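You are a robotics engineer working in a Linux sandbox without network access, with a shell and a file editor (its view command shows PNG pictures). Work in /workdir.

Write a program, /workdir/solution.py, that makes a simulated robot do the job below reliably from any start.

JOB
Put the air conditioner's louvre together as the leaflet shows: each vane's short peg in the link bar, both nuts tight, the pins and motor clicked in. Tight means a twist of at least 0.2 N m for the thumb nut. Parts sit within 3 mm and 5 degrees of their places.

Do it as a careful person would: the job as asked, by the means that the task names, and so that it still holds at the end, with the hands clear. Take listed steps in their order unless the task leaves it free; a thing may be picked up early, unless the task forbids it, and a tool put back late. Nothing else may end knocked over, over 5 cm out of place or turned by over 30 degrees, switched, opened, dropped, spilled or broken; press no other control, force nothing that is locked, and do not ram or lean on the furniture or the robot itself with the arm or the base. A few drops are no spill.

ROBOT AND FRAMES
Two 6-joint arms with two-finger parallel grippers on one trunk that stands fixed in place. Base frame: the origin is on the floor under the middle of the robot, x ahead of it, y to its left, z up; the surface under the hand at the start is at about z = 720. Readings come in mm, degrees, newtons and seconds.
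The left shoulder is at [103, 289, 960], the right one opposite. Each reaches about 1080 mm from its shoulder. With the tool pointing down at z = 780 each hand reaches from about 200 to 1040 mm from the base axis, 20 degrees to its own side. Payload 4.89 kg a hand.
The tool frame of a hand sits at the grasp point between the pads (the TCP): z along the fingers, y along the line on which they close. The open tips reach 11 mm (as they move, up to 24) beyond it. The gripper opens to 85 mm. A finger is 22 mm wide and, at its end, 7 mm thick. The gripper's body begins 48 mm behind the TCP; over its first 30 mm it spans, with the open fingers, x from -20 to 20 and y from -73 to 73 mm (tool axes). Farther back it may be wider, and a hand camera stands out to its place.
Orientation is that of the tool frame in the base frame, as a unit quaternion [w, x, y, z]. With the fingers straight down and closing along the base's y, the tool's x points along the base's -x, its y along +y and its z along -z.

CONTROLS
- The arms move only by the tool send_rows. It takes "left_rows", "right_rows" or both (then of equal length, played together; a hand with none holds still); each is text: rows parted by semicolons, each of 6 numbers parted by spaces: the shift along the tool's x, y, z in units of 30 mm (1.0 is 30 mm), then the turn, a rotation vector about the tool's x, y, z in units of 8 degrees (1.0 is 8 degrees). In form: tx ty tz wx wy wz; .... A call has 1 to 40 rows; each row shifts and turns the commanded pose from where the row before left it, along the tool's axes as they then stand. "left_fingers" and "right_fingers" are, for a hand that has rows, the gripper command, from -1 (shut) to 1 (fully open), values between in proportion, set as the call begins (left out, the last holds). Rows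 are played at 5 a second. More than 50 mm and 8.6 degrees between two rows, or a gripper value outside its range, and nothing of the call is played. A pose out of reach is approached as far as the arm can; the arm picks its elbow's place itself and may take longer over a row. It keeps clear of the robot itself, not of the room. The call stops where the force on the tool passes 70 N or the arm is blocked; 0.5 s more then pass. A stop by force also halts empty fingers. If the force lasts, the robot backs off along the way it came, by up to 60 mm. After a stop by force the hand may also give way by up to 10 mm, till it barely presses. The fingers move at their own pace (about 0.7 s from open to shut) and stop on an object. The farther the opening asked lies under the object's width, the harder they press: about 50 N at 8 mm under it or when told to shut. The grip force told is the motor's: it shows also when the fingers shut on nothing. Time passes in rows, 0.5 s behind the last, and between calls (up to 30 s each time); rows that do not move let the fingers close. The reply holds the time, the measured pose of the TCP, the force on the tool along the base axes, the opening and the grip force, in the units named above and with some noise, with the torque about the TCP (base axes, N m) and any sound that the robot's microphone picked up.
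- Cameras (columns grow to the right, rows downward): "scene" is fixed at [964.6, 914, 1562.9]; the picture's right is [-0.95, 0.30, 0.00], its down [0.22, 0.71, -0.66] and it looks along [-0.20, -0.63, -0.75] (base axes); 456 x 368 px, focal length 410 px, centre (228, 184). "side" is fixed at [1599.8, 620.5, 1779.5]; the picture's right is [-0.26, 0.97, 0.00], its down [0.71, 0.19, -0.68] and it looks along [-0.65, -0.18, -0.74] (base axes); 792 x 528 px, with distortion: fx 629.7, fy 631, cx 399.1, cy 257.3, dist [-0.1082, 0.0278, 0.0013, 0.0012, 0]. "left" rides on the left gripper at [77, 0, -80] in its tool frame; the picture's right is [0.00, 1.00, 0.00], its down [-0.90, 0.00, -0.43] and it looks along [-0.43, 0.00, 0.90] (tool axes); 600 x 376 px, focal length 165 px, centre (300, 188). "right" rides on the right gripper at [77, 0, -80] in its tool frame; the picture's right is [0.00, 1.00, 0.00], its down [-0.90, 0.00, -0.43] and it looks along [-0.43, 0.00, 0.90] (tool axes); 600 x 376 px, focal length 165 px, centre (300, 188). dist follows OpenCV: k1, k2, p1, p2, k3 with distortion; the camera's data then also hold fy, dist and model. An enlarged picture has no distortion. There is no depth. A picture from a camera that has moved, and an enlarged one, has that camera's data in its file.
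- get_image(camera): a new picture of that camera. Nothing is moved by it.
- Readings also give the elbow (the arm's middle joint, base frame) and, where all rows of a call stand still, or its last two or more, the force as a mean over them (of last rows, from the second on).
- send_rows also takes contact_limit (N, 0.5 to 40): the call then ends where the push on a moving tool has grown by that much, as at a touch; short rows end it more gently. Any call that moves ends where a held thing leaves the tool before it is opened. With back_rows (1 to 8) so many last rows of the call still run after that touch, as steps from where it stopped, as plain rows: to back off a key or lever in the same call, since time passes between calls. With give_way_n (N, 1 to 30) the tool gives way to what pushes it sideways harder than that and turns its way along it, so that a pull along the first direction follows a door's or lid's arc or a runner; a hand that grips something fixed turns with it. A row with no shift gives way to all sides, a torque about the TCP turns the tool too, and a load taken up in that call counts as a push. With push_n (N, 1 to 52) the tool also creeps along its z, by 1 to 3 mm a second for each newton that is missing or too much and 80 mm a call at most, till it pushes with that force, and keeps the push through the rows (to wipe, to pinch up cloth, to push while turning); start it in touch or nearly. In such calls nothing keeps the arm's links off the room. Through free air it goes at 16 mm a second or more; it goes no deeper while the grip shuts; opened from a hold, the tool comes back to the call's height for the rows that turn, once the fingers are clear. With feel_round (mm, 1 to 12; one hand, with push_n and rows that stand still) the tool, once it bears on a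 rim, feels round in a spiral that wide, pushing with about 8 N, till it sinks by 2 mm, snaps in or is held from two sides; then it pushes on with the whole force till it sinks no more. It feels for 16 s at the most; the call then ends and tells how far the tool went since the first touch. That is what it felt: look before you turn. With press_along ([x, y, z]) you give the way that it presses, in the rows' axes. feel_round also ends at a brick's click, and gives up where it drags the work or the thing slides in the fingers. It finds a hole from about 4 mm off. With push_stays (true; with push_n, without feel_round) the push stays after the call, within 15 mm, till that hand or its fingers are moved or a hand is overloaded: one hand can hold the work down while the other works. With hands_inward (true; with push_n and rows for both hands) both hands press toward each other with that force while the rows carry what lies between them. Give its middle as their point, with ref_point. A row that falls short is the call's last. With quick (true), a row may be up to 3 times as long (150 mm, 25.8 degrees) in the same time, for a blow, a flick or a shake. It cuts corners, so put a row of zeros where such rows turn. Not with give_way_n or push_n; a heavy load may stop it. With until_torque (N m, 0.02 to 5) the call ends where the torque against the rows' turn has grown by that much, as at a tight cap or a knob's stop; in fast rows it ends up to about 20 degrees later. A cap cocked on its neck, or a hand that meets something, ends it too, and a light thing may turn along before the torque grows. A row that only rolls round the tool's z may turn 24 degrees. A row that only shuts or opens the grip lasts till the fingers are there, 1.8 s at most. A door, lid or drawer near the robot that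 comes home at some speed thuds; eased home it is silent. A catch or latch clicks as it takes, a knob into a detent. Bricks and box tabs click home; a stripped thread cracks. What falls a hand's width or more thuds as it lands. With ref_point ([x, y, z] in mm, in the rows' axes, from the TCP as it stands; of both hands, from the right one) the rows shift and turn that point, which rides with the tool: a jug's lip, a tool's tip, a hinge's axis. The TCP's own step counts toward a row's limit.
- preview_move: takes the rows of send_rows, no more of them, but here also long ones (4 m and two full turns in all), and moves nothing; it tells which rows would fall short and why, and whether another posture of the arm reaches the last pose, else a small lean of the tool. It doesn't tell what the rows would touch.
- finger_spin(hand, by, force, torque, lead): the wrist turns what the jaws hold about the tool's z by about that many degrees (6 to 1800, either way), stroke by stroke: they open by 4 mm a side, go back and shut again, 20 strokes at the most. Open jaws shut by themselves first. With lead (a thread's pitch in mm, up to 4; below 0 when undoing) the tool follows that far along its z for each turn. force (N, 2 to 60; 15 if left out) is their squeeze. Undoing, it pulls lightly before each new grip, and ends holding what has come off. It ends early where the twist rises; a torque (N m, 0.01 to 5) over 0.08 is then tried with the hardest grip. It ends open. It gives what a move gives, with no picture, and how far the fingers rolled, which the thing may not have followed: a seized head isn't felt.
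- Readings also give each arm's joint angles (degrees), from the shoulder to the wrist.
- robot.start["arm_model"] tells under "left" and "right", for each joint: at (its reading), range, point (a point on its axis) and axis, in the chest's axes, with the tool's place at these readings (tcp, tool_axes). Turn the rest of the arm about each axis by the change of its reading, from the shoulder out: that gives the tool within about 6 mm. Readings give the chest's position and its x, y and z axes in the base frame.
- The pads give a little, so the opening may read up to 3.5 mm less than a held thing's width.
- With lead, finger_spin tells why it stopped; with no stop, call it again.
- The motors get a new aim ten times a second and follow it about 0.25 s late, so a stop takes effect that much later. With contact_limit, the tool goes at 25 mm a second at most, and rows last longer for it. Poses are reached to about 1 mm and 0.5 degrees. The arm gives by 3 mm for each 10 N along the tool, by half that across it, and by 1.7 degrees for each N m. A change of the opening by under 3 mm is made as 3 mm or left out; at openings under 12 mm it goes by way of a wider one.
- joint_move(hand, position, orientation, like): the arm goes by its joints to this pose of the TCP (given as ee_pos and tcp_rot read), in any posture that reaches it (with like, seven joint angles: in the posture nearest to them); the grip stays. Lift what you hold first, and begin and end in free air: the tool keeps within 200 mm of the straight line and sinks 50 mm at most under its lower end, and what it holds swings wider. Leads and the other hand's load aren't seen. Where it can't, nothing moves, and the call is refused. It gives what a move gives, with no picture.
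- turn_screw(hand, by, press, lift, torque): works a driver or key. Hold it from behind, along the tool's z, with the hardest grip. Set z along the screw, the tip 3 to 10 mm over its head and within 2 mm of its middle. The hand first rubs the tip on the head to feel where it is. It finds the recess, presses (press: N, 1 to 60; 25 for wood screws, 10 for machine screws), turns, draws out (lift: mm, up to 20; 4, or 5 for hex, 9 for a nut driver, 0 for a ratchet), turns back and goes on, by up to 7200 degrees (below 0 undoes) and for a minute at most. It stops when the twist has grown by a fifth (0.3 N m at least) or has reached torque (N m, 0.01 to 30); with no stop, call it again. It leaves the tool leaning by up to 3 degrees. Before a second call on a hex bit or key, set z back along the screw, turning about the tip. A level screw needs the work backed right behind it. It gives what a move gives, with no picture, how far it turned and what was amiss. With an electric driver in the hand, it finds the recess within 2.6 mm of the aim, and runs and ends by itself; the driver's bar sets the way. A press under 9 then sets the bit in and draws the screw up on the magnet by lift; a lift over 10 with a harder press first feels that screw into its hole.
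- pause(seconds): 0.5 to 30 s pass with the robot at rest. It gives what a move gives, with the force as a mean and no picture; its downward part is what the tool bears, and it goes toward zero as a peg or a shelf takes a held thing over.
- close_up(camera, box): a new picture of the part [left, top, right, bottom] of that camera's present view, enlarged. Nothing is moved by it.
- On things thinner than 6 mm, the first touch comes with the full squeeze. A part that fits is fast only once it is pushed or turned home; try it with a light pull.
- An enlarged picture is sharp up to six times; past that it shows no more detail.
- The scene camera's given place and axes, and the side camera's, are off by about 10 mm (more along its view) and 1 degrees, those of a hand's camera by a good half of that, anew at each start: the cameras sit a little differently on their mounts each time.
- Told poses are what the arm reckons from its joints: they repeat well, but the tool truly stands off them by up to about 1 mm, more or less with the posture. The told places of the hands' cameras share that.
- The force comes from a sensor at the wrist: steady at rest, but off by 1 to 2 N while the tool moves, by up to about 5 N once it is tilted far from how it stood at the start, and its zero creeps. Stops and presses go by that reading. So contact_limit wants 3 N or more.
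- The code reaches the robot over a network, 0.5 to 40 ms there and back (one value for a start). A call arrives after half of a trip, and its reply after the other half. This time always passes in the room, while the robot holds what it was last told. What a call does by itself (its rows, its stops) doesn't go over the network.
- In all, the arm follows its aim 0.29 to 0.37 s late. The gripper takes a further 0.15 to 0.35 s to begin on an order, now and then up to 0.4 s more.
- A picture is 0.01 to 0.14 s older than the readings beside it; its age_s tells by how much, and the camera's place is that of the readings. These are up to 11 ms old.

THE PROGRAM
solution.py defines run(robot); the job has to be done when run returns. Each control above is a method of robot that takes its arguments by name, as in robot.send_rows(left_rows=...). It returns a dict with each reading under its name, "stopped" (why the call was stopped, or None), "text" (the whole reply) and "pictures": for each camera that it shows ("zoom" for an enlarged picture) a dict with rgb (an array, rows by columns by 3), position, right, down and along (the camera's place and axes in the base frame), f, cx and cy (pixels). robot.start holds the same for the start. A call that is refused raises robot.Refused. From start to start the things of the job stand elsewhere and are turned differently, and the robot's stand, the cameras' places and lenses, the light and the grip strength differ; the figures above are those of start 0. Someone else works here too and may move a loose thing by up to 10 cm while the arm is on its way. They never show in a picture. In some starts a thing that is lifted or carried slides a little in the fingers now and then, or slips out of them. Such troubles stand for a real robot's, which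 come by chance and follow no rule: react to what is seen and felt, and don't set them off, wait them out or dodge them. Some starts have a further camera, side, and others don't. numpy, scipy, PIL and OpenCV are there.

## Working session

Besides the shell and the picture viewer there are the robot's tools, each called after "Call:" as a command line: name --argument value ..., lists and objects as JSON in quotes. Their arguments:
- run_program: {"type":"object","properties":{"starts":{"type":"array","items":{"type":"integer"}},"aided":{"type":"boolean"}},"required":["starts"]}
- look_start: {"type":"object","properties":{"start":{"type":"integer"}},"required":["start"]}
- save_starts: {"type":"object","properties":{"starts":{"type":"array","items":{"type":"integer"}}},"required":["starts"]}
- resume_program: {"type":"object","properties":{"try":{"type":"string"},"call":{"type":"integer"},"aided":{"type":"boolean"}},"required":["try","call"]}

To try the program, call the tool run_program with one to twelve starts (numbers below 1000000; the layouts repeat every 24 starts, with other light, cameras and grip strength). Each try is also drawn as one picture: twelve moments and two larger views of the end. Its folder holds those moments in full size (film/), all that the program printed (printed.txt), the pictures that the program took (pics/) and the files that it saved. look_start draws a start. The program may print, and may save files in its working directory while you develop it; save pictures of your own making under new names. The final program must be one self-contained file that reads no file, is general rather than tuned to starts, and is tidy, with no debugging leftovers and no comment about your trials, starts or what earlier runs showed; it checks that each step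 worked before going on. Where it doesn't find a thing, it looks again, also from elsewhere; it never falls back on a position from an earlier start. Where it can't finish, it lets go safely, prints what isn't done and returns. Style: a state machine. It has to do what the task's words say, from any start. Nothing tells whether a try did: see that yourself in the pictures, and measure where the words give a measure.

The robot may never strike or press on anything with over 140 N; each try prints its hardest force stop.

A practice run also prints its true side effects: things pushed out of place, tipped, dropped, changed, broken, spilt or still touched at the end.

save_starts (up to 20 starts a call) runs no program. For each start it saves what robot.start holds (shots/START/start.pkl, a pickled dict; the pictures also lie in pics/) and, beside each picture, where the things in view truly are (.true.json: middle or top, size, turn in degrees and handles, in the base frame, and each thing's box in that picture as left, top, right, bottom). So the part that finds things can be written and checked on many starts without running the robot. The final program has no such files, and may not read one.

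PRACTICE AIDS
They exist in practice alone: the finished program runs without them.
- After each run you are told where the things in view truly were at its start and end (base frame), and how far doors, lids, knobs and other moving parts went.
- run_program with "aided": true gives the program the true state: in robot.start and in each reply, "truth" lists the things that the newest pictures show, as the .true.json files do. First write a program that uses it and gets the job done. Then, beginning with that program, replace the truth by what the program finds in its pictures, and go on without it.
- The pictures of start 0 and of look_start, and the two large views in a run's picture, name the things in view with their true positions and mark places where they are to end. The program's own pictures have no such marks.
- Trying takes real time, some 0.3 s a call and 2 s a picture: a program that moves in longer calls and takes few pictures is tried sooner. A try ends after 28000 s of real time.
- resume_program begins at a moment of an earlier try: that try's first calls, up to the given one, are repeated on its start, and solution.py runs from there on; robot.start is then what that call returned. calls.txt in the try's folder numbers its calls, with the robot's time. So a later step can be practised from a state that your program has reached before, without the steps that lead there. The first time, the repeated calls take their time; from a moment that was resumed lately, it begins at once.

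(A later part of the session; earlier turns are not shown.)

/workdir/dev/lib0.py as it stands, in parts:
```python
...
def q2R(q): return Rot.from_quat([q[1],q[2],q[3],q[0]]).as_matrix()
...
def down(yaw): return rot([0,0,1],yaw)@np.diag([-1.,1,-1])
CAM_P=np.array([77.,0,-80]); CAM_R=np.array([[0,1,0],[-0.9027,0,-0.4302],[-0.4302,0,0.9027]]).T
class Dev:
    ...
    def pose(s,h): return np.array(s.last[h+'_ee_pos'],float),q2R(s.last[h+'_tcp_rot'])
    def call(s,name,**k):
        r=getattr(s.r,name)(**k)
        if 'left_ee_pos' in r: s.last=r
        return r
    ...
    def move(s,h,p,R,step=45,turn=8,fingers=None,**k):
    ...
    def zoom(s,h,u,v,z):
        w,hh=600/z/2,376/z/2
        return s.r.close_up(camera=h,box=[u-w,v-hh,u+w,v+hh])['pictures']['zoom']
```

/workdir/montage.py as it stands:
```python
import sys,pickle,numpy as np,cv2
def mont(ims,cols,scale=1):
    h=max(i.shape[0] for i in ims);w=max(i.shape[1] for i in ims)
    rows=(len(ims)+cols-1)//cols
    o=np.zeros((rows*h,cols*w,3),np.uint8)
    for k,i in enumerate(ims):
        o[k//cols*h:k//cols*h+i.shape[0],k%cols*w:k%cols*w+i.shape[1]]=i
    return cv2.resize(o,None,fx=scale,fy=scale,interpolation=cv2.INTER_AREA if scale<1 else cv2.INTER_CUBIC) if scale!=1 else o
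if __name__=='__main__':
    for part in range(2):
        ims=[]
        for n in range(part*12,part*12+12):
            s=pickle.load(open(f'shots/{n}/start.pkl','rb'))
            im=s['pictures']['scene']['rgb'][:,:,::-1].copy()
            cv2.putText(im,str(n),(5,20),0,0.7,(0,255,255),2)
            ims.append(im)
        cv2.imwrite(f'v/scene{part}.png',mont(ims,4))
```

View /workdir/v/a.png

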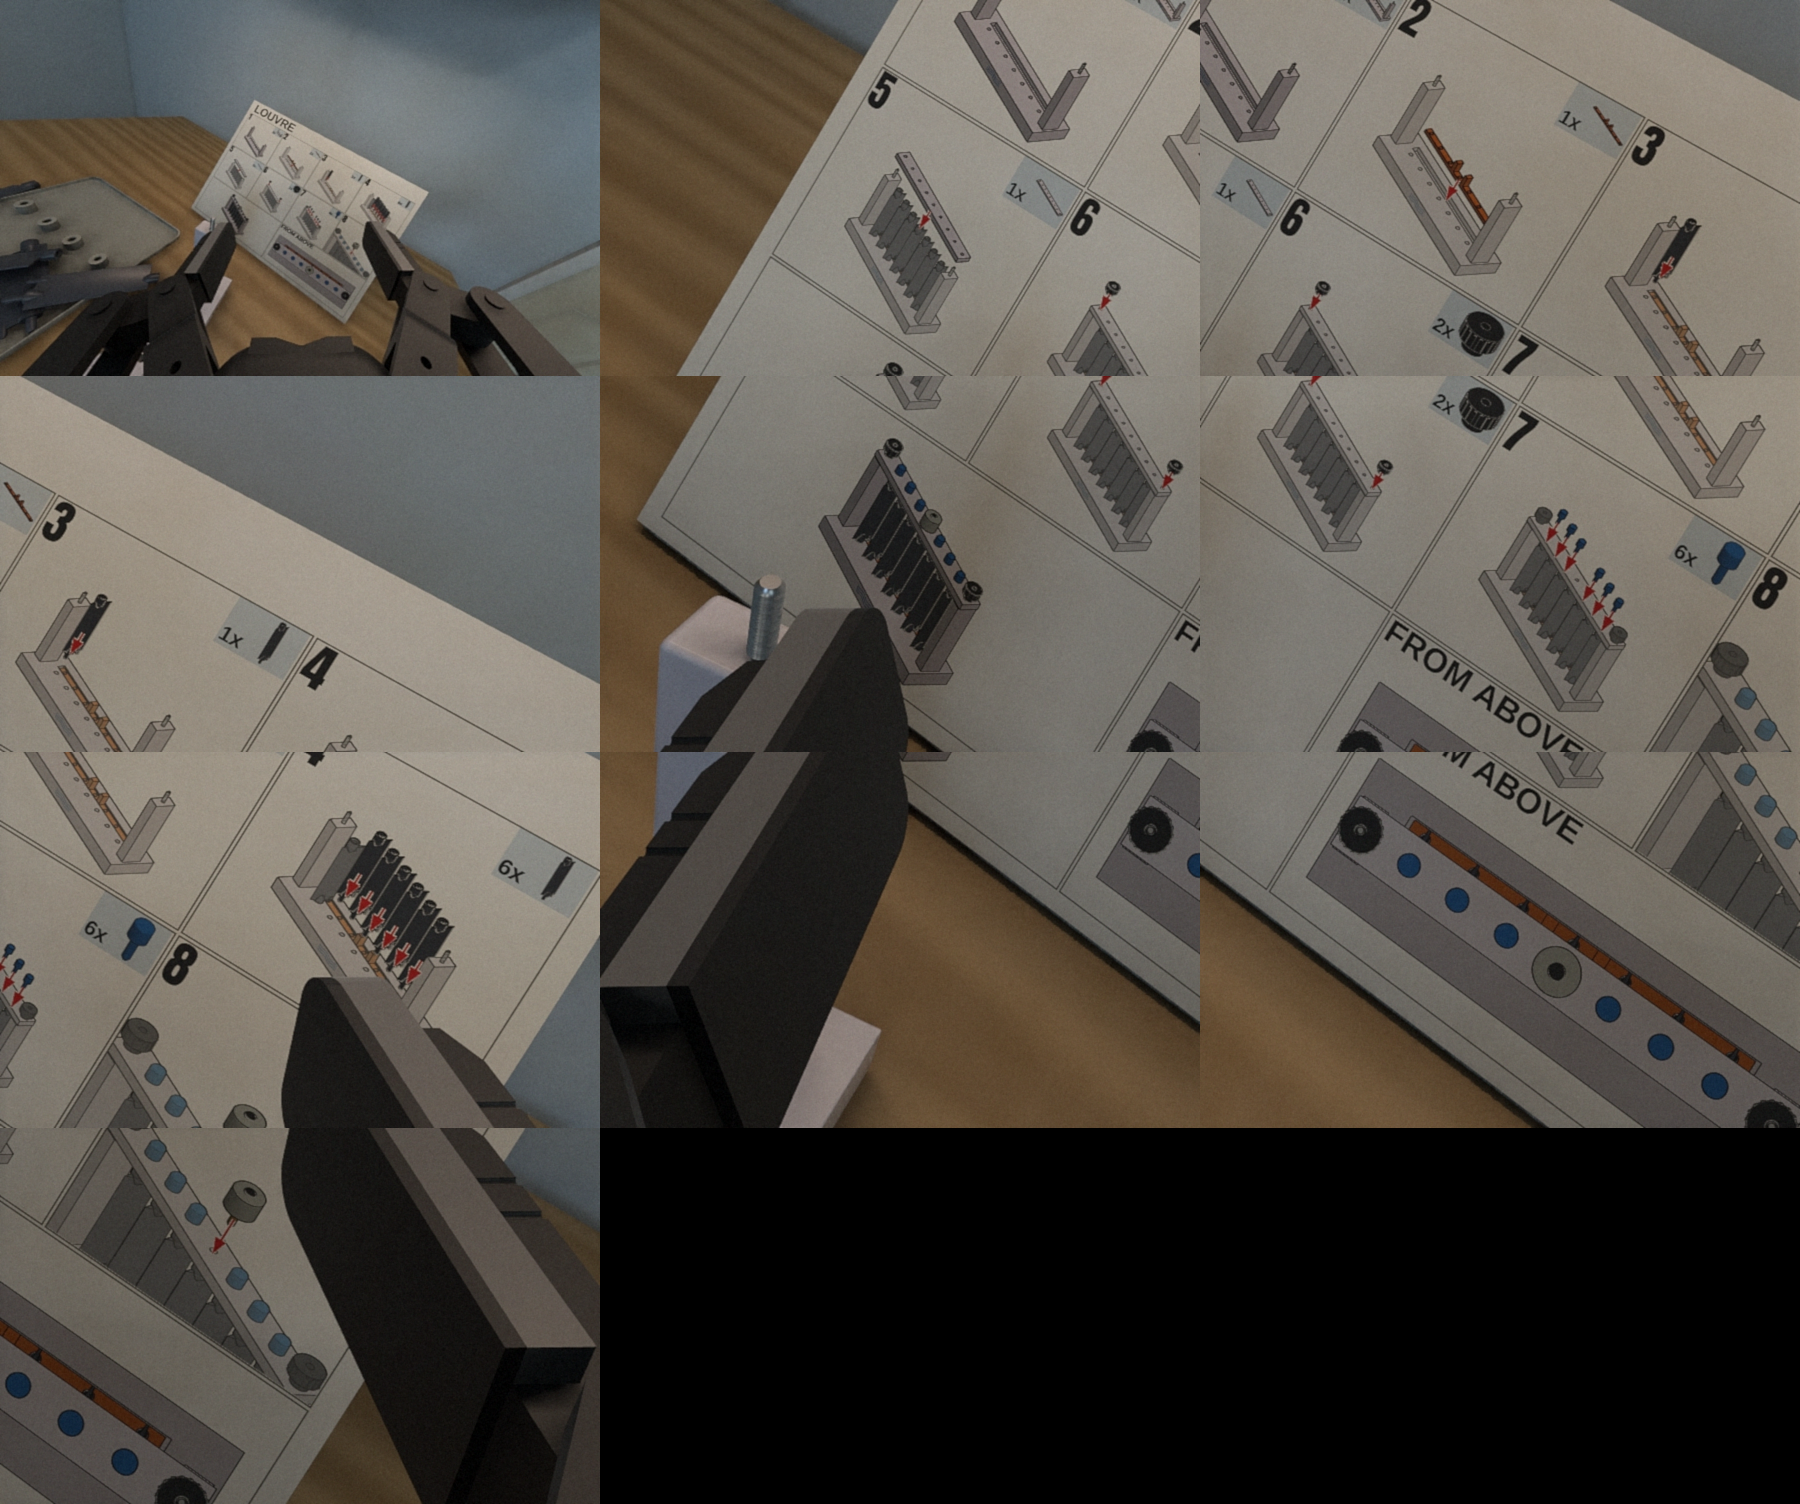

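```bash
cd /workdir; python3 - <<'E'
import pickle,numpy as np
from scipy.spatial.transform import Rotation as Rot
np.set_printoptions(precision=2,suppress=True,linewidth=160)
for n in (0,5,11):
  s=pickle.load(open(f'/workdir/shots/{n}/start.pkl','rb'))
  for h in ('left','right'):
    m=s['arm_model'][h]
    P=np.array(m['point']);A=np.array(m['axis']);at=m['at']
    # bring to zero
    R=np.eye(3);t=np.zeros(3);out=[]
    for i in range(7):
        if i==2: continue
        p=R@P[i]+t;a=R@A[i]
        out.append((p,a))
        Ri=Rot.from_rotvec(a/np.linalg.norm(a)*np.radians(-at[i])).as_matrix()
        R=Ri@R;t=Ri@(t-p)+p
    print(n,h,m['range'])
    for p,a in out: print('  ',p,a)
    print('  tcp',R@np.array(m['tcp'])+t, (R@np.array(m['tool_axes']).T).T.ravel())
E
```

```text
0 left [[-170.0, 170.0], [-95.0, 112.0], [0.0, 0.0], [2.0, 164.0], [-66.0, 273.0], [-170.0, 170.0], [-175.0, 175.0]]
   [ 60. 420.   0.] [ 0.  0. -1.]
   [ 60.04 282.03   0.  ] [-0.  1.  0.]
   [ 60.01 413.03 424.97] [-0.  1.  0.]
   [ 59.97 412.99 816.95] [ 0. -1.  0.]
   [ 60.   285.96 816.95] [1. 0. 0.]
   [159.97 185.96 816.9 ] [-0.  1. -0.]
  tcp [160.04  43.86 816.97] [-1. -0. -0.  0. -0. -1.  0. -1.  0.]
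0 right [[-170.0, 170.0], [-95.0, 112.0], [0.0, 0.0], [2.0, 164.0], [-66.0, 273.0], [-170.0, 170.0], [-175.0, 175.0]]
   [  60. -420.    0.] [0. 0. 1.]
   [  60.02 -281.99    0.  ] [0. 1. 0.]
   [  60.05 -412.99  424.98] [ 0.  1. -0.]
   [  60.03 -412.97  816.98] [-0. -1. -0.]
   [  59.97 -286.01  816.98] [-1.  0. -0.]
   [ 159.99 -186.09  817.06] [-0.  1. -0.]
  tcp [160.04 -43.99 817.07] [-1. -0. -0. -0.  0.  1. -0.  1. -0.]
5 left [[-170.0, 170.0], [-95.0, 112.0], [0.0, 0.0], [2.0, 164.0], [-66.0, 273.0], [-170.0, 170.0], [-175.0, 175.0]]
   [ 60. 420.   0.] [ 0.  0. -1.]
   [ 60.02 281.98   0.  ] [0. 1. 0.]
   [ 60.02 412.95 425.02] [0. 1. 0.]
   [ 60.05 413.05 817.07] [-0. -1. -0.]
   [ 60.02 285.97 817.07] [ 1. -0. -0.]
   [159.98 186.03 817.  ] [0. 1. 0.]
  tcp [160.02  43.93 817.  ] [-1.  0.  0. -0.  0. -1. -0. -1. -0.]
5 right [[-170.0, 170.0], [-95.0, 112.0], [0.0, 0.0], [2.0, 164.0], [-66.0, 273.0], [-170.0, 170.0], [-175.0, 175.0]]
   [  60. -420.    0.] [0. 0. 1.]
   [  59.98 -281.98    0.  ] [0. 1. 0.]
   [  60.03 -413.    424.98] [ 0.  1. -0.]
   [  60.03 -412.97  816.95] [-0. -1.  0.]
   [  60.06 -286.    816.95] [-1.  0.  0.]
   [ 160.04 -186.02  816.97] [0. 1. 0.]
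  tcp [160.01 -44.02 816.96] [-1.  0. -0. -0. -0.  1.  0.  1.  0.]
11 left [[-170.0, 170.0], [-95.0, 112.0], [0.0, 0.0], [2.0, 164.0], [-66.0, 273.0], [-170.0, 170.0], [-175.0, 175.0]]
   [ 60. 420.   0.] [ 0.  0. -1.]
   [ 60.05 282.01   0.  ] [-0.  1.  0.]
   [ 59.99 413.04 425.  ] [-0.  1.  0.]
   [ 60.02 412.99 816.99] [ 0. -1.  0.]
   [ 60.08 286.01 816.99] [1. 0. 0.]
   [160.07 185.99 817.02] [-0.  1. -0.]
  tcp [160.04  43.99 817.  ] [-1. -0. -0.  0. -0. -1.  0. -1.  0.]
11 right [[-170.0, 170.0], [-95.0, 112.0], [0.0, 0.0], [2.0, 164.0], [-66.0, 273.0], [-170.0, 170.0], [-175.0, 175.0]]
   [  60. -420.    0.] [0. 0. 1.]
   [  59.97 -282.      0.  ] [-0.  1.  0.]
   [  60.   -413.    424.96] [-0.  1.  0.]
   [  59.96 -413.04  816.98] [ 0. -1. -0.]
   [  59.96 -286.01  816.98] [-1. -0. -0.]
   [ 159.97 -185.99  816.94] [-0.  1.  0.]
  tcp [159.93 -43.99 816.96] [-1. -0. -0. -0. -0.  1. -0.  1.  0.]
```

```bash
cd /workdir; cat >> dev/lib0.py <<'E'
LIM=np.array([[-170,170],[-95,112],[2,164],[-66,273],[-170,170],[-175,175]],float)
def ik(h,p,R):
    p=np.asarray(p,float)-[60,0,960]
    if h=='left':
        M=np.diag([1.,-1,1]); p=M@p; R=M@R@M
    p=p+[0,420,0]; z=R[:,2]; W=p-242*z; r=np.hypot(W[0],W[1]); out=[]
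    if r<134: return out
    for q1 in (np.arctan2(W[1],W[0])-np.arcsin(134/r),np.arctan2(W[1],W[0])-np.pi+np.arcsin(134/r)):
        n=np.array([-np.sin(q1),np.cos(q1),0]); f=np.array([np.cos(q1),np.sin(q1),0])
        for sg in (1,-1):
            q5=sg*np.arccos(np.clip(z@n,-1,1))
            if abs(np.sin(q5))<1e-6: continue
            u=np.cross(z,n)/np.sin(q5)
            th=np.arctan2(-u[2],u@f); K=W-100*u; a,b=K@f,K[2]
            c=(a*a+b*b-425**2-392**2)/(2*425*392)
            if abs(c)>1: continue
            q3=np.arccos(c); q2=np.arctan2(a,b)-np.arctan2(392*np.sin(q3),425+392*c)
            q4=q2+q3-th
            x0=-u; y0=np.cross(z,x0); q6=np.arctan2(R[:,0]@y0,R[:,0]@x0)
            q=np.degrees([q1,q2,q3,q4,q5,q6]); q=(q+180)%360-180
            if q[3]<-70: q[3]+=360
            if h=='left': q[5]=q[5]
            if np.all(q>=LIM[:,0])&np.all(q<=LIM[:,1]): out.append(q)
    return out
E
python3 - <<'E'
exec(open('/workdir/dev/lib0.py').read())
for n in (0,5):
  s=pickle.load(open(f'/workdir/shots/{n}/start.pkl','rb'))
  for h in ('left','right'):
    print(s[h+'_joint angles'],ik(h,s[h+'_ee_pos'],q2R(s[h+'_tcp_rot'])))
print(ik('right',[600,60,1100],down(-45)))
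E
```

```text
[-18.0, -4.9, 0.0, 111.4, 106.4, 89.9, -18.2] [array([-18.03,  -4.96, 111.43, 106.44,  89.89, -18.26])]
[29.1, 22.6, 0.0, 78.9, 101.6, 90.0, 29.1] [array([ 29.09,  22.6 ,  78.93, 101.53,  90.  ,  29.09]), array([  29.09,   60.39,   14.23,  254.62,  -90.  , -150.91]), array([-127.52,  -74.04,   14.23,  -59.81,   90.  , -127.52])]
[-4.4, 10.2, 0.0, 100.9, 111.1, 90.0, -4.5] [array([ -4.45,  10.22, 100.87, 111.09,  90.  ,  -4.45])]
[5.4, 16.9, 0.0, 89.2, 106.0, 90.0, 5.5] [array([  5.44,  16.99,  89.12, 105.99,  89.99,   5.56]), array([   5.44,   46.61,   42.61,  269.11,  -89.99, -174.44]), array([-149.41,  -87.41,   42.61,  -44.71,   90.06, -149.29])]
[array([30.95, 30.91, 56.55, 87.46, 90.  , 75.95]), array([-127.68,  -84.97,   56.55,  151.57,  -90.  ,   97.32])]
```

```bash
cd /workdir; cat >> dev/lib0.py <<'E'
def proj(p,X):
    d=np.asarray(X,float)-p['position']; z=d@p['along']
    return np.stack([p['cx']+p['f']*(d@p['right'])/z,p['cy']+p['f']*(d@p['down'])/z],-1)
def camof(d,h):
    p,R=d.pose(h); C=R@CAM_R
    return dict(position=p+R@CAM_P,right=C[:,0],down=C[:,1],along=C[:,2],f=165.2,cx=300,cy=188)
def zoomat(d,h,X,z):
    u,v=proj(camof(d,h),X); return d.zoom(h,float(u),float(v),z)
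def lookat(d,h,X,yaw,elev,dist,z,up=0.0,safe=None):
    # camera looks along heading yaw, elev degrees below horizontal; target is "up" degrees above the optical axis
    hd=np.array([np.cos(np.radians(yaw)),np.sin(np.radians(yaw)),0]); right=np.cross(hd,[0,0,1])
    e=np.radians(elev); a=hd*np.cos(e)-np.array([0,0,1])*np.sin(e)
    e2=np.radians(elev+up); a2=hd*np.cos(e2)-np.array([0,0,1])*np.sin(e2)
    C=np.column_stack([right,np.cross(a2,right),a2]); R=C@CAM_R.T
    p=np.asarray(X)-a*dist-R@CAM_P
    print('look',X,'tcp',p,ik(h,p,R)[:1])
    if safe:
        p0,R0=d.pose(h); d.move(h,[p0[0],p0[1],safe],R0); d.move(h,[p[0],p[1],safe],R)
    d.move(h,p,R)
    return zoomat(d,h,X,z)
E
cat > dev/e2.py <<'E'
def run(robot):
    d=Dev(robot)
    # heading 180 = default hand orientation
    lookat(d,'left',[910,548,734],138,90,170,3.2,0,safe=980)
    lookat(d,'left',[838,436,734],138,90,170,3.2,0)
    lookat(d,'left',[838,436,734],200,80,170,3.2,20)
    zoomat(d,'left',[880,460,734],6)
    zoomat(d,'left',[790,410,734],6)
    d.move('left',[560,450,1000],down(0))
    lookat(d,'right',[414,-90,734],180,85,150,6,15)
    zoomat(d,'right',[457,-70,734],6)
    zoomat(d,'right',[400,-40,734],6)
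    lookat(d,'right',[599,92,733],135,60,150,6,25)
    lookat(d,'right',[523,-21,748],135,90,170,6,10)
    lookat(d,'right',[523,-21,748],225,55,170,6,25)
    lookat(d,'right',[768,241,740],145,90,290,6,0,safe=980)
E
cat dev/lib0.py dev/e2.py > solution.py
cat > m.py <<'E'
import sys,glob
from montage import *
run=sorted(glob.glob('runs/*'))[-1] if sys.argv[1]=='-' else sys.argv[1]
fs=[f for f in sorted(glob.glob(run+'/pics/*.png')) if '/000_' not in f]
sel=eval('fs['+sys.argv[2]+']') if len(sys.argv)>2 and ':' in sys.argv[2] else ([fs[int(i)] for i in sys.argv[2].split(',')] if len(sys.argv)>2 else fs)
g=float(sys.argv[5]) if len(sys.argv)>5 else 0.7
ims=[]
for f in sel:
    im=(255*(cv2.imread(f)/255.)**g).astype(np.uint8); cv2.putText(im,f.split('/')[-1][:-4],(5,15),0,0.5,(0,255,255),1); ims.append(im)
print(len(fs))
cv2.imwrite('v/a.png',mont(ims,int(sys.argv[3]) if len(sys.argv)>3 else 3,float(sys.argv[4]) if len(sys.argv)>4 else 1))
E
```

```text
(no output)
```

Call:
run_program --starts '[0]'

```text
start 0: the program crashed; ended at 25 s after 25 calls; force stops 0; side effects: none; picture: runs/005_start0/film.png
truly, at the start (base frame, mm): louvre frame middle [768.0, 241.0, 805.0], turned 145.0 degrees; link bar middle [523.0, -21.0, 748.0], turned -45.0 degrees; louvre vane middle [838.0, 436.0, 735.0], turned -64.0 degrees; louvre vane middle [942.0, 417.0, 739.0], turned 13.0 degrees; louvre vane middle [1056.0, 485.0, 733.0], turned -134.0 degrees; louvre vane middle [915.0, 366.0, 730.0], turned -64.0 degrees; louvre vane middle [838.0, 437.0, 731.0], turned 116.0 degrees; louvre vane middle [899.0, 297.0, 736.0], turned 58.0 degrees; louvre vane middle [910.0, 548.0, 734.0], turned -138.0 degrees; top rail middle [569.0, 25.0, 741.0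], turned -45.0 degrees; thumb nut middle [414.0, -102.0, 734.0], turned 153.0 degrees; thumb nut middle [599.0, 92.0, 733.0], turned 147.0 degrees; pivot pin middle [432.0, 90.0, 731.0], turned -28.0 degrees; pivot pin middle [473.0, -89.0, 731.0], turned -58.0 degrees; pivot pin middle [533.0, 129.0, 727.0], turned 68.0 degrees; pivot pin middle [457.0, -58.0, 731.0], turned 26.0 degrees
truly, at the end (base frame, mm): louvre frame middle [768.0, 241.0, 805.0], turned 145.0 degrees; link bar middle [523.0, -21.0, 748.0], turned -45.0 degrees; louvre vane middle [838.0, 436.0, 735.0], turned -64.0 degrees; louvre vane middle [942.0, 417.0, 739.0], turned 13.0 degrees; louvre vane middle [1056.0, 485.0, 733.0], turned -134.0 degrees; louvre vane middle [915.0, 366.0, 730.0], turned -64.0 degrees; louvre vane middle [838.0, 437.0, 731.0], turned 116.0 degrees; louvre vane middle [899.0, 297.0, 736.0], turned 58.0 degrees; louvre vane middle [910.0, 548.0, 734.0], turned -138.0 degrees; top rail middle [591.0, 43.0, 741.0], turned -42.0 degrees; thumb nut middle [414.0, -102.0, 734.0], turned 153.0 degrees; thumb nut middle [599.0, 92.0, 733.0], turned 147.0 degrees; pivot pin middle [432.0, 90.0, 731.0], turned -28.0 degrees; pivot pin middle [473.0, -89.0, 731.0], turned -58.0 degrees; pivot pin middle [533.0, 129.0, 727.0], turned 68.0 degrees; pivot pin middle [457.0, -58.0, 731.0], turned 26.0 degrees
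 [838, 436, 734] tcp [915.4  464.17 803.77] []
move left err [-1.4   0.93 -0.87] [-0.17  0.01  0.12] None [-12.7  82.2   0.    1.2  68.1  87.8   7.2]
move left err [0.8 0.  0.1] [-0.11 -0.23 -0.11] None [-19.    2.4   0.  109.  111.5  89.8 -19.1]
look [414, -90, 734] tcp [479.92 -90.   785.78] [array([ 21.04,  29.15, 107.94, 122.6 ,  84.5 ,  20.34])]
move right err [ 0.98 -0.5  -0.68] [ 0.24 -0.19  0.08] None [ 20.9  29.2   0.  108.1 123.   84.4  20.2]
look [599, 92, 733] tcp [670.26  20.74 754.9 ] [array([ 17.05,  54.64,  68.78, 107.99,  63.38,  58.38])]
move right err [ 0.34 -0.84  3.3 ] [-0.97  0.94  0.  ] None [ 17.1  54.9   0.   67.4 105.9  64.   58.7]
look [523, -21, 748] tcp [560.37 -58.37 820.35] [array([ 17.79,  31.35,  99.58, 123.71,  76.27,  61.92])]
move right err [-1.77  0.17 -5.95] [ 0.86 -0.79 -0.01] None [ 17.6  31.4   0.  101.  126.2  75.7  61.8]
look [523, -21, 748] tcp [603.45  59.45 777.42] [array([33.09, 67.18, 36.58, 68.86, 96.88, -9.75])]
move right err [-0.45 -0.15 -0.32] [-0.16  0.03  0.13] None [33.1 67.2  0.  36.6 68.8 96.9 -9.7]
look [768, 241, 740] tcp [796.75 220.87 924.66] []
move right err [-0.6 -0.7 -0.9] [ 0.35 -0.28 -0.11] None [33.1 69.9  0.   1.1 36.4 96.9 -9.8]
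move right err [-194.65 -162.67   -1.3 ] [-0.92 10.62 79.84] None [33.  69.9  0.   1.1 36.3 96.9 -9.8]
move right err [-194.45 -162.17   53.94] [-0.92 10.55 79.32] None [33.  69.9  0.   1.1 36.4 96.6 -9.4]
Traceback (most recent call last):
  File "solution.py", line 104, in run
    lookat(d,'right',[768,241,740],145,90,290,6,0,safe=980)
    ~~~~~~^^^^^^^^^^^^^^^^^^^^^^^^^^^^^^^^^^^^^^^^^^^^^^^^^
  File "solution.py", line 88, in lookat
    return zoomat(d,h,X,z)
  File "solution.py", line 76, in zoomat
    u,v=proj(camof(d,h),X); return d.zoom(h,float(u),float(v),z)
                                   ~~~~~~^^^^^^^^^^^^^^^^^^^^^^^
  File "solution.py", line 44, in zoom
    return s.r.close_up(camera=h,box=[u-w,v-hh,u+w,v+hh])['pictures']['zoom']
           ~~~~~~~~~~~~^^^^^^^^^^^^^^^^^^^^^^^^^^^^^^^^^^
Refused: 395.13122101512704 is not a number from 0 to 376
```

```bash
cd /workdir; python3 m.py -
```

```text
11
```

View /workdir/v/a.png

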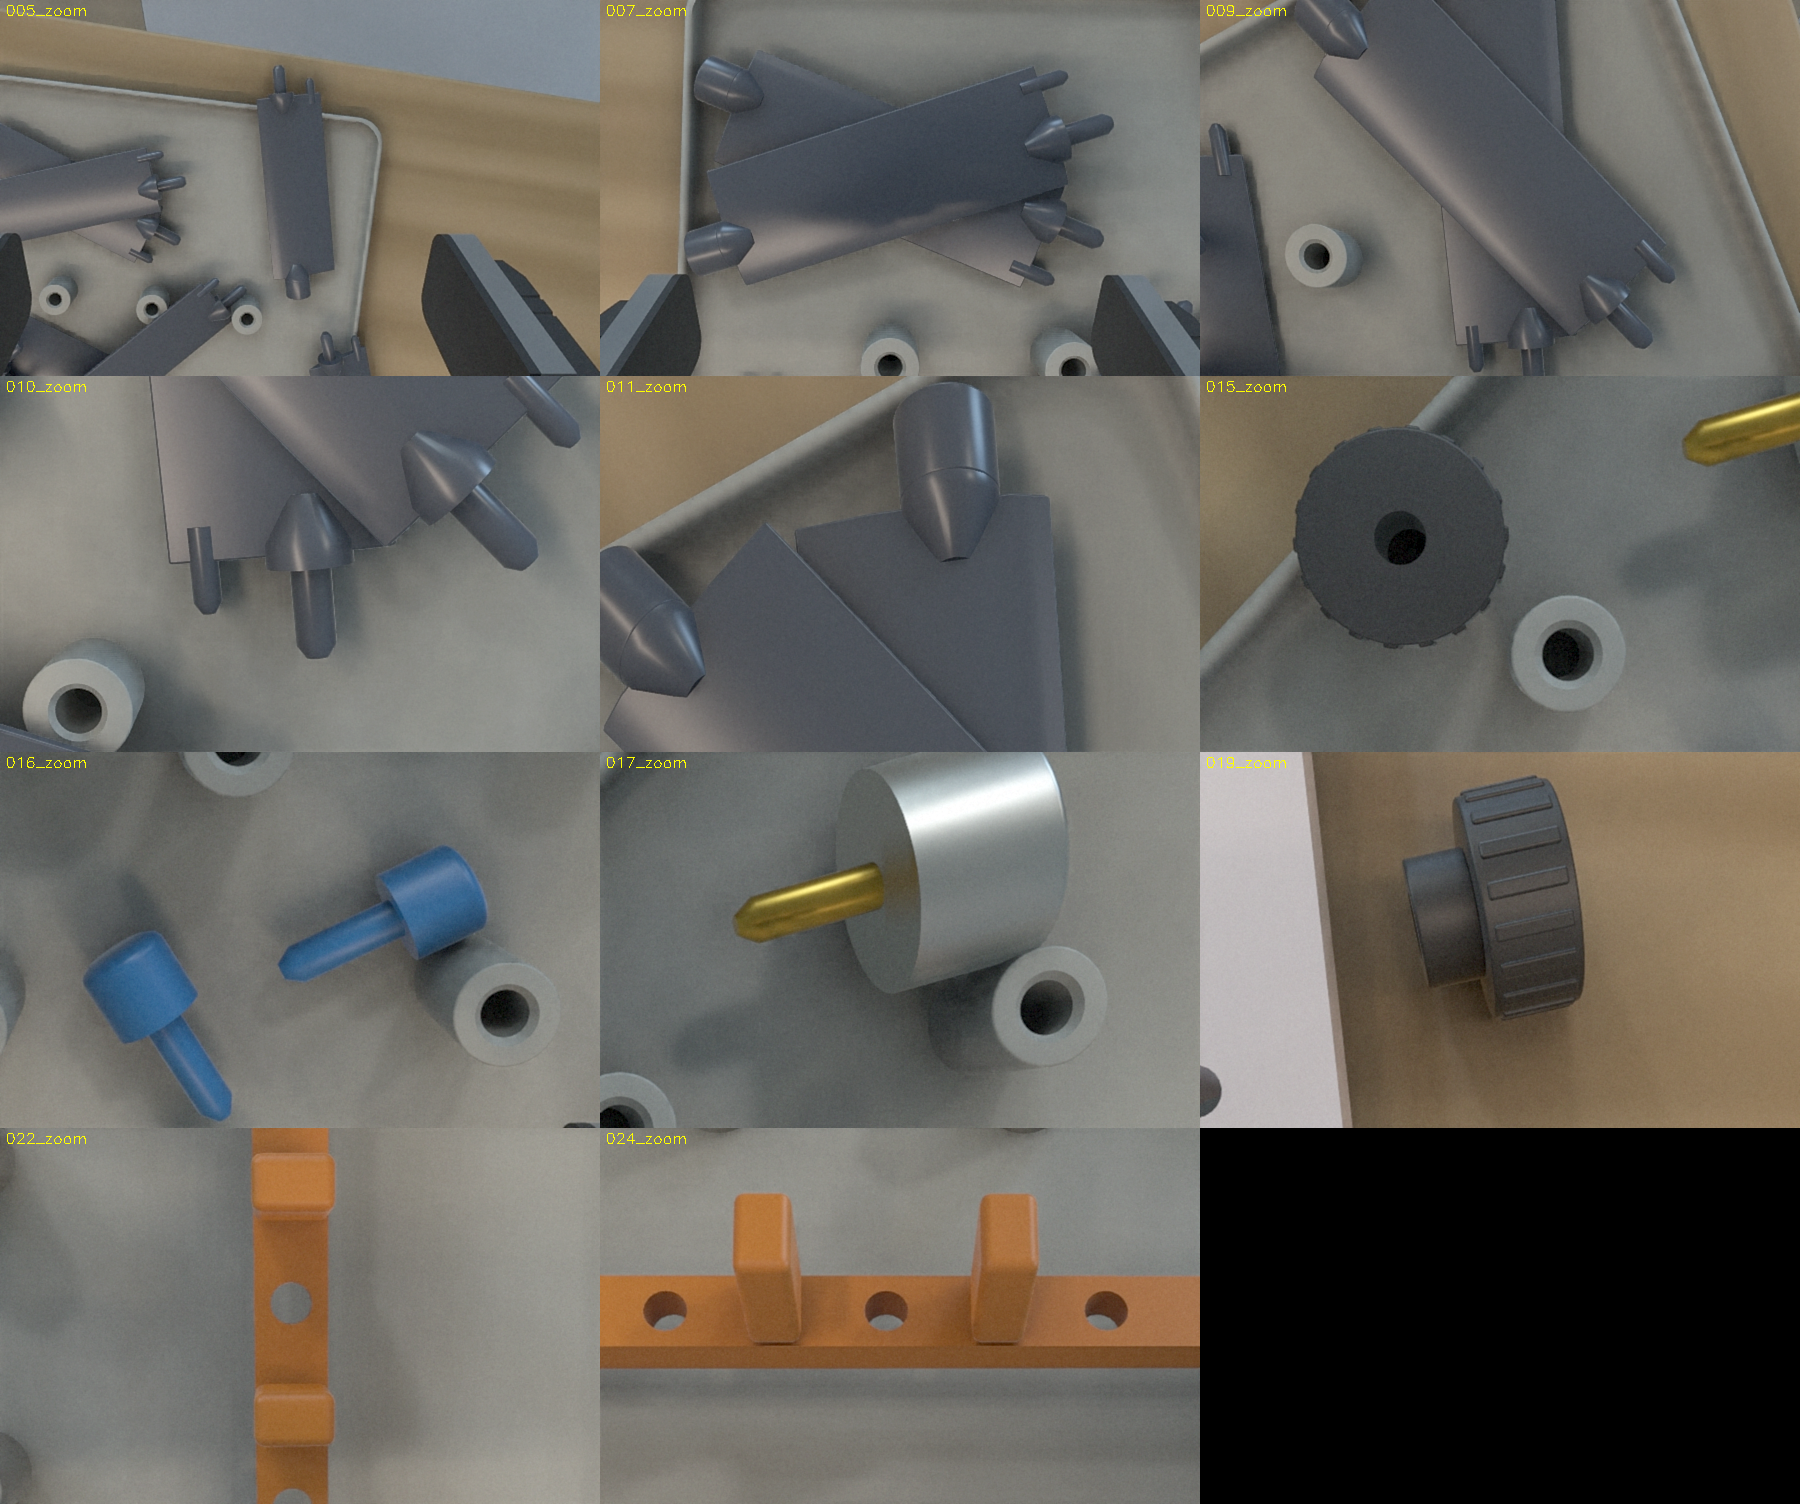

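```bash
cd /workdir; cat >> dev/lib0.py <<'E'
def fk(h,q):
    q1,q2,q3,q4,q5,q6=np.radians(q)
    n=np.array([-np.sin(q1),np.cos(q1),0]); f=np.array([np.cos(q1),np.sin(q1),0]); up=np.array([0,0,1.])
    th=q2+q3-q4; u=f*np.cos(th)-up*np.sin(th)
    W=134*n+425*(f*np.sin(q2)+up*np.cos(q2))+392*(f*np.sin(q2+q3)+up*np.cos(q2+q3))+100*u
    z=np.cos(q5)*n-np.sin(q5)*np.cross(u,n); x0=-u; y0=np.cross(z,x0)
    x=x0*np.cos(q6)+y0*np.sin(q6); R=np.column_stack([x,np.cross(z,x),z]); p=W+242*z-[0,420,0]
    if h=='left':
        M=np.diag([1.,-1,1]); p=M@p; R=M@R@M
    return p+[60,0,960],R
class Dev2(Dev):
    def __init__(s,robot):
        Dev.__init__(s,robot); s.aim={h:s.pose(h) for h in('left','right')}
    def q(s,h): return np.delete(np.array(s.last[h+'_joint angles']),2)
    def play(s,h,poses,fingers=None,still=1,**k):
        rows=[];p0,R0=s.aim[h]
        for p,R in poses:
            rows.append(list(R0.T@(p-p0)/30)+list(np.degrees(Rot.from_matrix(R0.T@R).as_rotvec())/8)); p0,R0=p,R
        rows+=[[0]*6]*still
        for i in range(0,len(rows),40):
            a={h+'_rows':';'.join(' '.join('%.6f'%x for x in r) for r in rows[i:i+40])}
            if fingers is not None: a[h+'_fingers']=fingers
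            r=s.call('send_rows',**a,**k)
            if r['stopped']: break
        pp,RR=s.pose(h); s.aim[h]=(p0,R0)
        e=pp-p0; er=np.degrees(Rot.from_matrix(RR@R0.T).as_rotvec())
        if r['stopped'] or np.linalg.norm(e)>0.6 or np.linalg.norm(er)>0.3:
            print('  dev',h,p0,e,er,r['stopped'],r[h+'_ft_force'])
            if r['stopped'] or np.linalg.norm(r[h+'_ft_force'])<4: s.aim[h]=(pp,RR)
        return r
    def line(s,h,p,R=None,step=40,turn=7,**k):
        p0,R0=s.aim[h]; p=np.asarray(p,float); R=R0 if R is None else R
        rv=Rot.from_matrix(R0.T@R).as_rotvec()
        n=max(1,int(np.ceil(max(np.linalg.norm(p-p0)/step,np.degrees(np.linalg.norm(rv))/turn))))
        return s.play(h,[(p0+(p-p0)*t,R0@Rot.from_rotvec(rv*t).as_matrix()) for t in np.arange(1,n+1)/n],**k)
    def swing(s,h,p,R,**k):
        qs=[q for q in ik(h,p,R) if q[4]>0 and abs(q[0])<120]
        if not qs: print('NO IK',h,p); return None
        q0=min(ik(h,*s.aim[h]),key=lambda q:np.abs(q-s.q(h)).max()); q1=min(qs,key=lambda q:np.abs(q-q0).max())
        n=1
        while True:
            P=[fk(h,q0+(q1-q0)*t) for t in np.arange(n+1)/n]
            if all(np.linalg.norm(a[0]-b[0])<45 and np.degrees(Rot.from_matrix(a[1].T@b[1]).magnitude())<8 for a,b in zip(P,P[1:])): break
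            n+=1
        return s.play(h,P[1:],**k)
    def move(s,h,p,R,**k): return s.swing(h,np.asarray(p,float),R,**k)
    def zoom(s,h,u,v,z):
        w,hh=600/z/2,376/z/2; u=np.clip(u,w,600-w); v=np.clip(v,hh,376-hh)
        return s.r.close_up(camera=h,box=[float(x) for x in (u-w,v-hh,u+w,v+hh)])['pictures']['zoom']
    def grip(s,h,w,n=5): return s.play(h,[],fingers=float(np.clip(w/42.5-1,-1,1)),still=n)
def viewpose(X,yaw,elev,dist,up=0.0):
    hd=np.array([np.cos(np.radians(yaw)),np.sin(np.radians(yaw)),0]); right=np.cross(hd,[0,0,1])
    e=np.radians(elev); a=hd*np.cos(e)-np.array([0,0,1])*np.sin(e)
    e2=np.radians(elev+up); a2=hd*np.cos(e2)-np.array([0,0,1])*np.sin(e2)
    C=np.column_stack([right,np.cross(a2,right),a2]); R=C@CAM_R.T
    return np.asarray(X)-a*dist-R@CAM_P,R
E
cat > dev/e3.py <<'E'
def run(robot):
    d=Dev2(robot); data=[]
    def shot(h,X,z,tag):
        p=zoomat(d,h,X,z); data.append(dict(h=h,tag=tag,pic=p,pose=d.pose(h),aim=d.aim[h],q=d.q(h),w=d.last[h+'_grip_width']))
    F=np.array([768,241,740.]); Rl=np.array([569,25,746.])
    d.move('right',[420,-420,1000],down(0))
    for yaw,elev,dist,up in [(55,90,310,-10),(55,60,350,0),(125,90,310,-15),(180,85,310,-15),(235,90,310,-10),(235,60,350,0),(290,70,330,0),(-35,60,380,10),(300,90,310,-15)]:
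        p,R=viewpose(F,yaw,elev,dist,up); print(p,ik('left',p,R)[:1])
        if p[2]>915 and d.move('left',p,R):
            shot('left',F,3,'frame')
            for t in (-80,80): shot('left',F+t*np.array([np.cos(np.radians(145)),np.sin(np.radians(145)),0]),5,'frame')
    d.move('left',[560,200,1000],down(0))
    for h in ('left','right'):
        for yaw,elev,dist,up in [(45,90,260,-10),(135,90,260,-10),(225,90,260,-10),(225,55,300,0),(180,110,260,-10),(135,55,300,0),(45,55,300,0),(300,60,300,0)]:
            p,R=viewpose(Rl,yaw,elev,dist,up); print(p,ik(h,p,R)[:1])
            p0,R0=d.aim[h]
            if [q for q in ik(h,p,R) if q[4]>0 and abs(q[0])<120]:
                d.line(h,[p0[0],p0[1],max(p0[2],930)]); d.move(h,[p[0],p[1],max(p[2],930)],R); d.line(h,p)
                shot(h,Rl,2.6,'rail')
        p0,R0=d.aim[h]; d.line(h,[p0[0],p0[1],1000])
        d.move(h,[420,420 if h=='left' else -420,1000],down(0))
    pickle.dump(data,open('cal0.pkl','wb'))
E
cat dev/lib0.py dev/e3.py > solution.py; python3 - <<'E'
exec(open('/workdir/dev/lib0.py').read())
s=pickle.load(open(f'/workdir/shots/0/start.pkl','rb'))
for h in ('left','right'): print(fk(h,np.delete(s[h+'_joint angles'],2)),s[h+'_ee_pos'])
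E
```

```text
(array([ 519.18,  427.86, 1029.94]), array([[-1.,  0., -0.],
       [ 0.,  1., -0.],
       [ 0., -0., -1.]])) [519.1, 428.0, 1030.2]
(array([ 560.93,   12.17, 1032.39]), array([[-1., -0.,  0.],
       [ 0.,  1.,  0.],
       [-0.,  0., -1.]])) [560.6, 11.9, 1032.0]
```

Call:
run_program --starts '[0]'

```text
start 0: the program ran to its end; ended at 131 s after 91 calls; force stops 0; side effects: none; picture: runs/006_start0/film.png
truly, at the start (base frame, mm): louvre frame middle [768.0, 241.0, 805.0], turned 145.0 degrees; link bar middle [523.0, -21.0, 748.0], turned -45.0 degrees; louvre vane middle [838.0, 436.0, 735.0], turned -64.0 degrees; louvre vane middle [942.0, 417.0, 739.0], turned 13.0 degrees; louvre vane middle [1056.0, 485.0, 733.0], turned -134.0 degrees; louvre vane middle [915.0, 366.0, 730.0], turned -64.0 degrees; louvre vane middle [838.0, 437.0, 731.0], turned 116.0 degrees; louvre vane middle [899.0, 297.0, 736.0], turned 58.0 degrees; louvre vane middle [910.0, 548.0, 734.0], turned -138.0 degrees; top rail middle [569.0, 25.0, 741.0], turned -45.0 degrees; thumb nut middle [414.0, -102.0, 734.0], turned 153.0 degrees; thumb nut middle [599.0, 92.0, 733.0], turned 147.0 degrees; pivot pin middle [432.0, 90.0, 731.0], turned -28.0 degrees; pivot pin middle [473.0, -89.0, 731.0], turned -58.0 degrees; pivot pin middle [533.0, 129.0, 727.0], turned 68.0 degrees; pivot pin middle [457.0, -58.0, 731.0], turned 26.0 degrees
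truly, at the end (base frame, mm): louvre frame middle [768.0, 241.0, 805.0], turned 145.0 degrees; link bar middle [523.0, -21.0, 748.0], turned -45.0 degrees; louvre vane middle [838.0, 436.0, 735.0], turned -64.0 degrees; louvre vane middle [942.0, 417.0, 739.0], turned 13.0 degrees; louvre vane middle [1056.0, 485.0, 733.0], turned -134.0 degrees; louvre vane middle [915.0, 366.0, 730.0], turned -64.0 degrees; louvre vane middle [838.0, 437.0, 731.0], turned 116.0 degrees; louvre vane middle [899.0, 297.0, 736.0], turned 58.0 degrees; louvre vane middle [910.0, 548.0, 734.0], turned -138.0 degrees; top rail middle [569.0, 25.0, 741.0], turned -45.0 degrees; thumb nut middle [414.0, -102.0, 734.0], turned 153.0 degrees; thumb nut middle [599.0, 92.0, 733.0], turned 147.0 degrees; pivot pin middle [432.0, 90.0, 731.0], turned -28.0 degrees; pivot pin middle [473.0, -89.0, 731.0], turned -58.0 degrees; pivot pin middle [533.0, 129.0, 727.0], turned 68.0 degrees; pivot pin middle [457.0, -58.0, 731.0], turned 26.0 degrees
5.33] [array([ 56.79,  40.99,  87.18, 108.32, 148.41, -67.03])]
  dev left [469.73 -74.28 929.98] [ 0.27  0.18 -0.08] [ 0.13 -0.2   0.2 ] None [5.6, -0.9, 0.9]
  dev left [469.72 -74.28 885.33] [ 0.18 -0.02  0.17] [ 0.01 -0.32  0.28] None [4.9, -3.2, 1.4]
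[505.14 135.61 897.03] [array([ -3.74,  20.55, 144.04, 197.34,  42.36, 131.05])]
  dev left [469.72 -74.28 930.  ] [0.18 0.18 0.  ] [-0.05 -0.17  0.26] None [3.8, -2.3, 0.0]
  dev left [505.14 135.61 897.03] [-0.24  0.49  0.27] [ 0.21 -0.14 -0.08] None [1.5, -3.0, 1.5]
  dev left [ 420.  420. 1000.] [ 0.2  0.1 -0.8] [-0.23  0.23 -0.  ] None [0.1, 0.0, 0.2]
[557.5   13.5  896.17] [array([ 25.07,  24.68, 117.25, 175.76,  78.59, 163.55])]
  dev right [557.5  13.5 930. ] [-0.7  0.1  0.1] [-0.16 -0.12 -0.01] None [0.7, -0.4, 0.6]
[580.5   13.5  896.17] [array([17.36, 35.75, 81.64, 99.09, 59.06, 57.26])]
  dev right [557.5  13.5 930. ] [0.8 0.  0. ] [0. 0. 0.] None [0.0, 0.2, 0.4]
  dev right [580.5   13.5  929.99] [-0.2   0.4   0.01] [0.35 0.3  0.11] None [-0.2, 1.9, 0.0]
  dev right [580.5   13.5  896.17] [-0.2  -0.9  -0.57] [ 0.03 -0.13 -0.15] None [-0.2, 2.1, 1.2]
[580.5   36.5  896.17] [array([ 32.62,  55.62,  41.65,  62.42,  97.15, -10.13])]
  dev right [580.5   36.5  929.99] [0.3  1.   1.01] [-0.28 -0.06  0.02] None [-1.1, 1.7, 0.0]
[668.28 124.28 885.33] []
[532.93  25.   892.67] [array([ 28.55,  33.19,  81.89, 101.41,  82.67,  27.67])]
  dev right [580.5  36.5 930. ] [-0.4 -0.1 -0.7] [0. 0. 0.] None [-1.1, 2.0, -0.5]
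  dev right [532.93  25.   929.99] [ 0.87 -0.2   0.21] [ 0.11  0.26 -0.02] None [0.2, 1.3, -0.6]
  dev right [532.93  25.   892.67] [-0.43 -0.5   0.13] [-0.23 -0.23  0.03] None [-0.1, 1.0, 0.2]
[668.28 -74.28 885.33] [array([ 4.71, 52.68, 57.92, 61.8 , 48.41, 30.16])]
  dev right [668.27 -74.28 929.99] [ 0.33 -0.02 -0.59] [ 0.03 -0.04 -0.21] None [-1.2, 4.3, 1.7]
[469.72 -74.28 885.33] [array([ 12.83,  33.75, 145.33, 235.3 ,  62.4 , 162.78])]
  dev right [469.73 -74.27 930.  ] [-0.13  0.67 -0.7 ] [ 0.27 -0.08 -0.11] None [0.0, 1.3, 1.7]
[505.14 135.61 897.03] [array([ 55.05,  53.03,  56.19,  77.6 , 138.28, -50.48])]
  dev right [505.14 135.61 929.99] [  9.06 -13.41 -22.29] [  9.43  -7.15 -10.21] None [-1.0, 1.0, -0.1]
  dev right [505.14 135.61 897.03] [  9.06 -13.41  10.77] [0. 0. 0.] None [-0.8, 0.8, 0.0]
  dev right [ 514.2  122.2 1000. ] [-0.1  0.4 -0.1] [-0.23  0.21  0.14] None [-1.5, 0.8, 0.3]
  dev right [ 420. -420. 1000.] [ 1.   0.9 -0.1] [ 0.   -0.34  0.11] None [0.5, 0.3, -0.3]
```

```bash
cd /workdir; ls . runs/006*; python3 m.py - 0,1,2,3,4,5,12,13,14,15,16,17 3
```

```text
.:
dev
m.py
montage.py
pics
runs
shots
solution.py
start0
v

runs/006_start0:
cal0.pkl
calls.txt
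film
film.png
pics
printed.txt
solution.py
35
```

```bash
cd /workdir; head -40 runs/006*/printed.txt | cut -c1-150 | grep -v dev; python3 m.py - 0,1,2,3,4,5,9,10,11,12,13,14 3
```

```text
[758.67 227.68 940.17] [array([  15.25,   34.5 ,   85.57,  133.62,  123.11, -113.8 ])]
[680.4  115.9  934.33] [array([ 31.51,  37.86,  88.59, 131.51, 145.32, -96.14])]
[771.8  235.57 939.17] [array([ 12.37,  61.63,  26.25,  55.75, 116.08, -34.99])]
[791.96 241.   937.83] []
NO IK left [791.96 241.   937.83]
[777.33 254.32 940.17] [array([-6.02, 47.19, 52.98, 75.1 , 64.03, 43.11])]
[855.6  366.1  934.33] []
NO IK left [855.6  366.1  934.33]
[730.44 344.19 939.11] [array([-20.57,  26.07, 100.21, 125.7 ,  44.52,  89.19])]
[614.86 348.23 958.1 ] [array([-22.63,   7.29, 133.01, 168.87,  52.97, 132.12])]
[764.68 246.74 939.17] [array([ -8.94,  28.94,  98.44, 144.44,  52.71, 116.86])]
[557.5   13.5  896.17] [array([ 39.78,  30.91,  96.46, 131.08, 125.31, -96.41])]
[580.5   13.5  896.17] [array([ 29.57,  49.62,  52.98,  68.1 ,  98.88, -12.66])]
[580.5   36.5  896.17] [array([13.3 , 32.95, 85.77, 98.18, 60.41, 52.82])]
[668.28 124.28 885.33] [array([ 0.97, 51.3 , 60.2 , 60.67, 51.27, 27.01])]
[532.93  25.   892.67] [array([ 24.72,  29.35,  88.01, 103.24,  83.59,  23.93])]
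[668.28 -74.28 885.33] []
[469.72 -74.28 885.33] [array([ 56.79,  40.99,  87.18, 108.32, 148.41, -67.03])]
[505.14 135.61 897.03] [array([ -3.74,  20.55, 144.04, 197.34,  42.36, 131.05])]
[557.5   13.5  896.17] [array([ 25.07,  24.68, 117.25, 175.76,  78.59, 163.55])]
35
```

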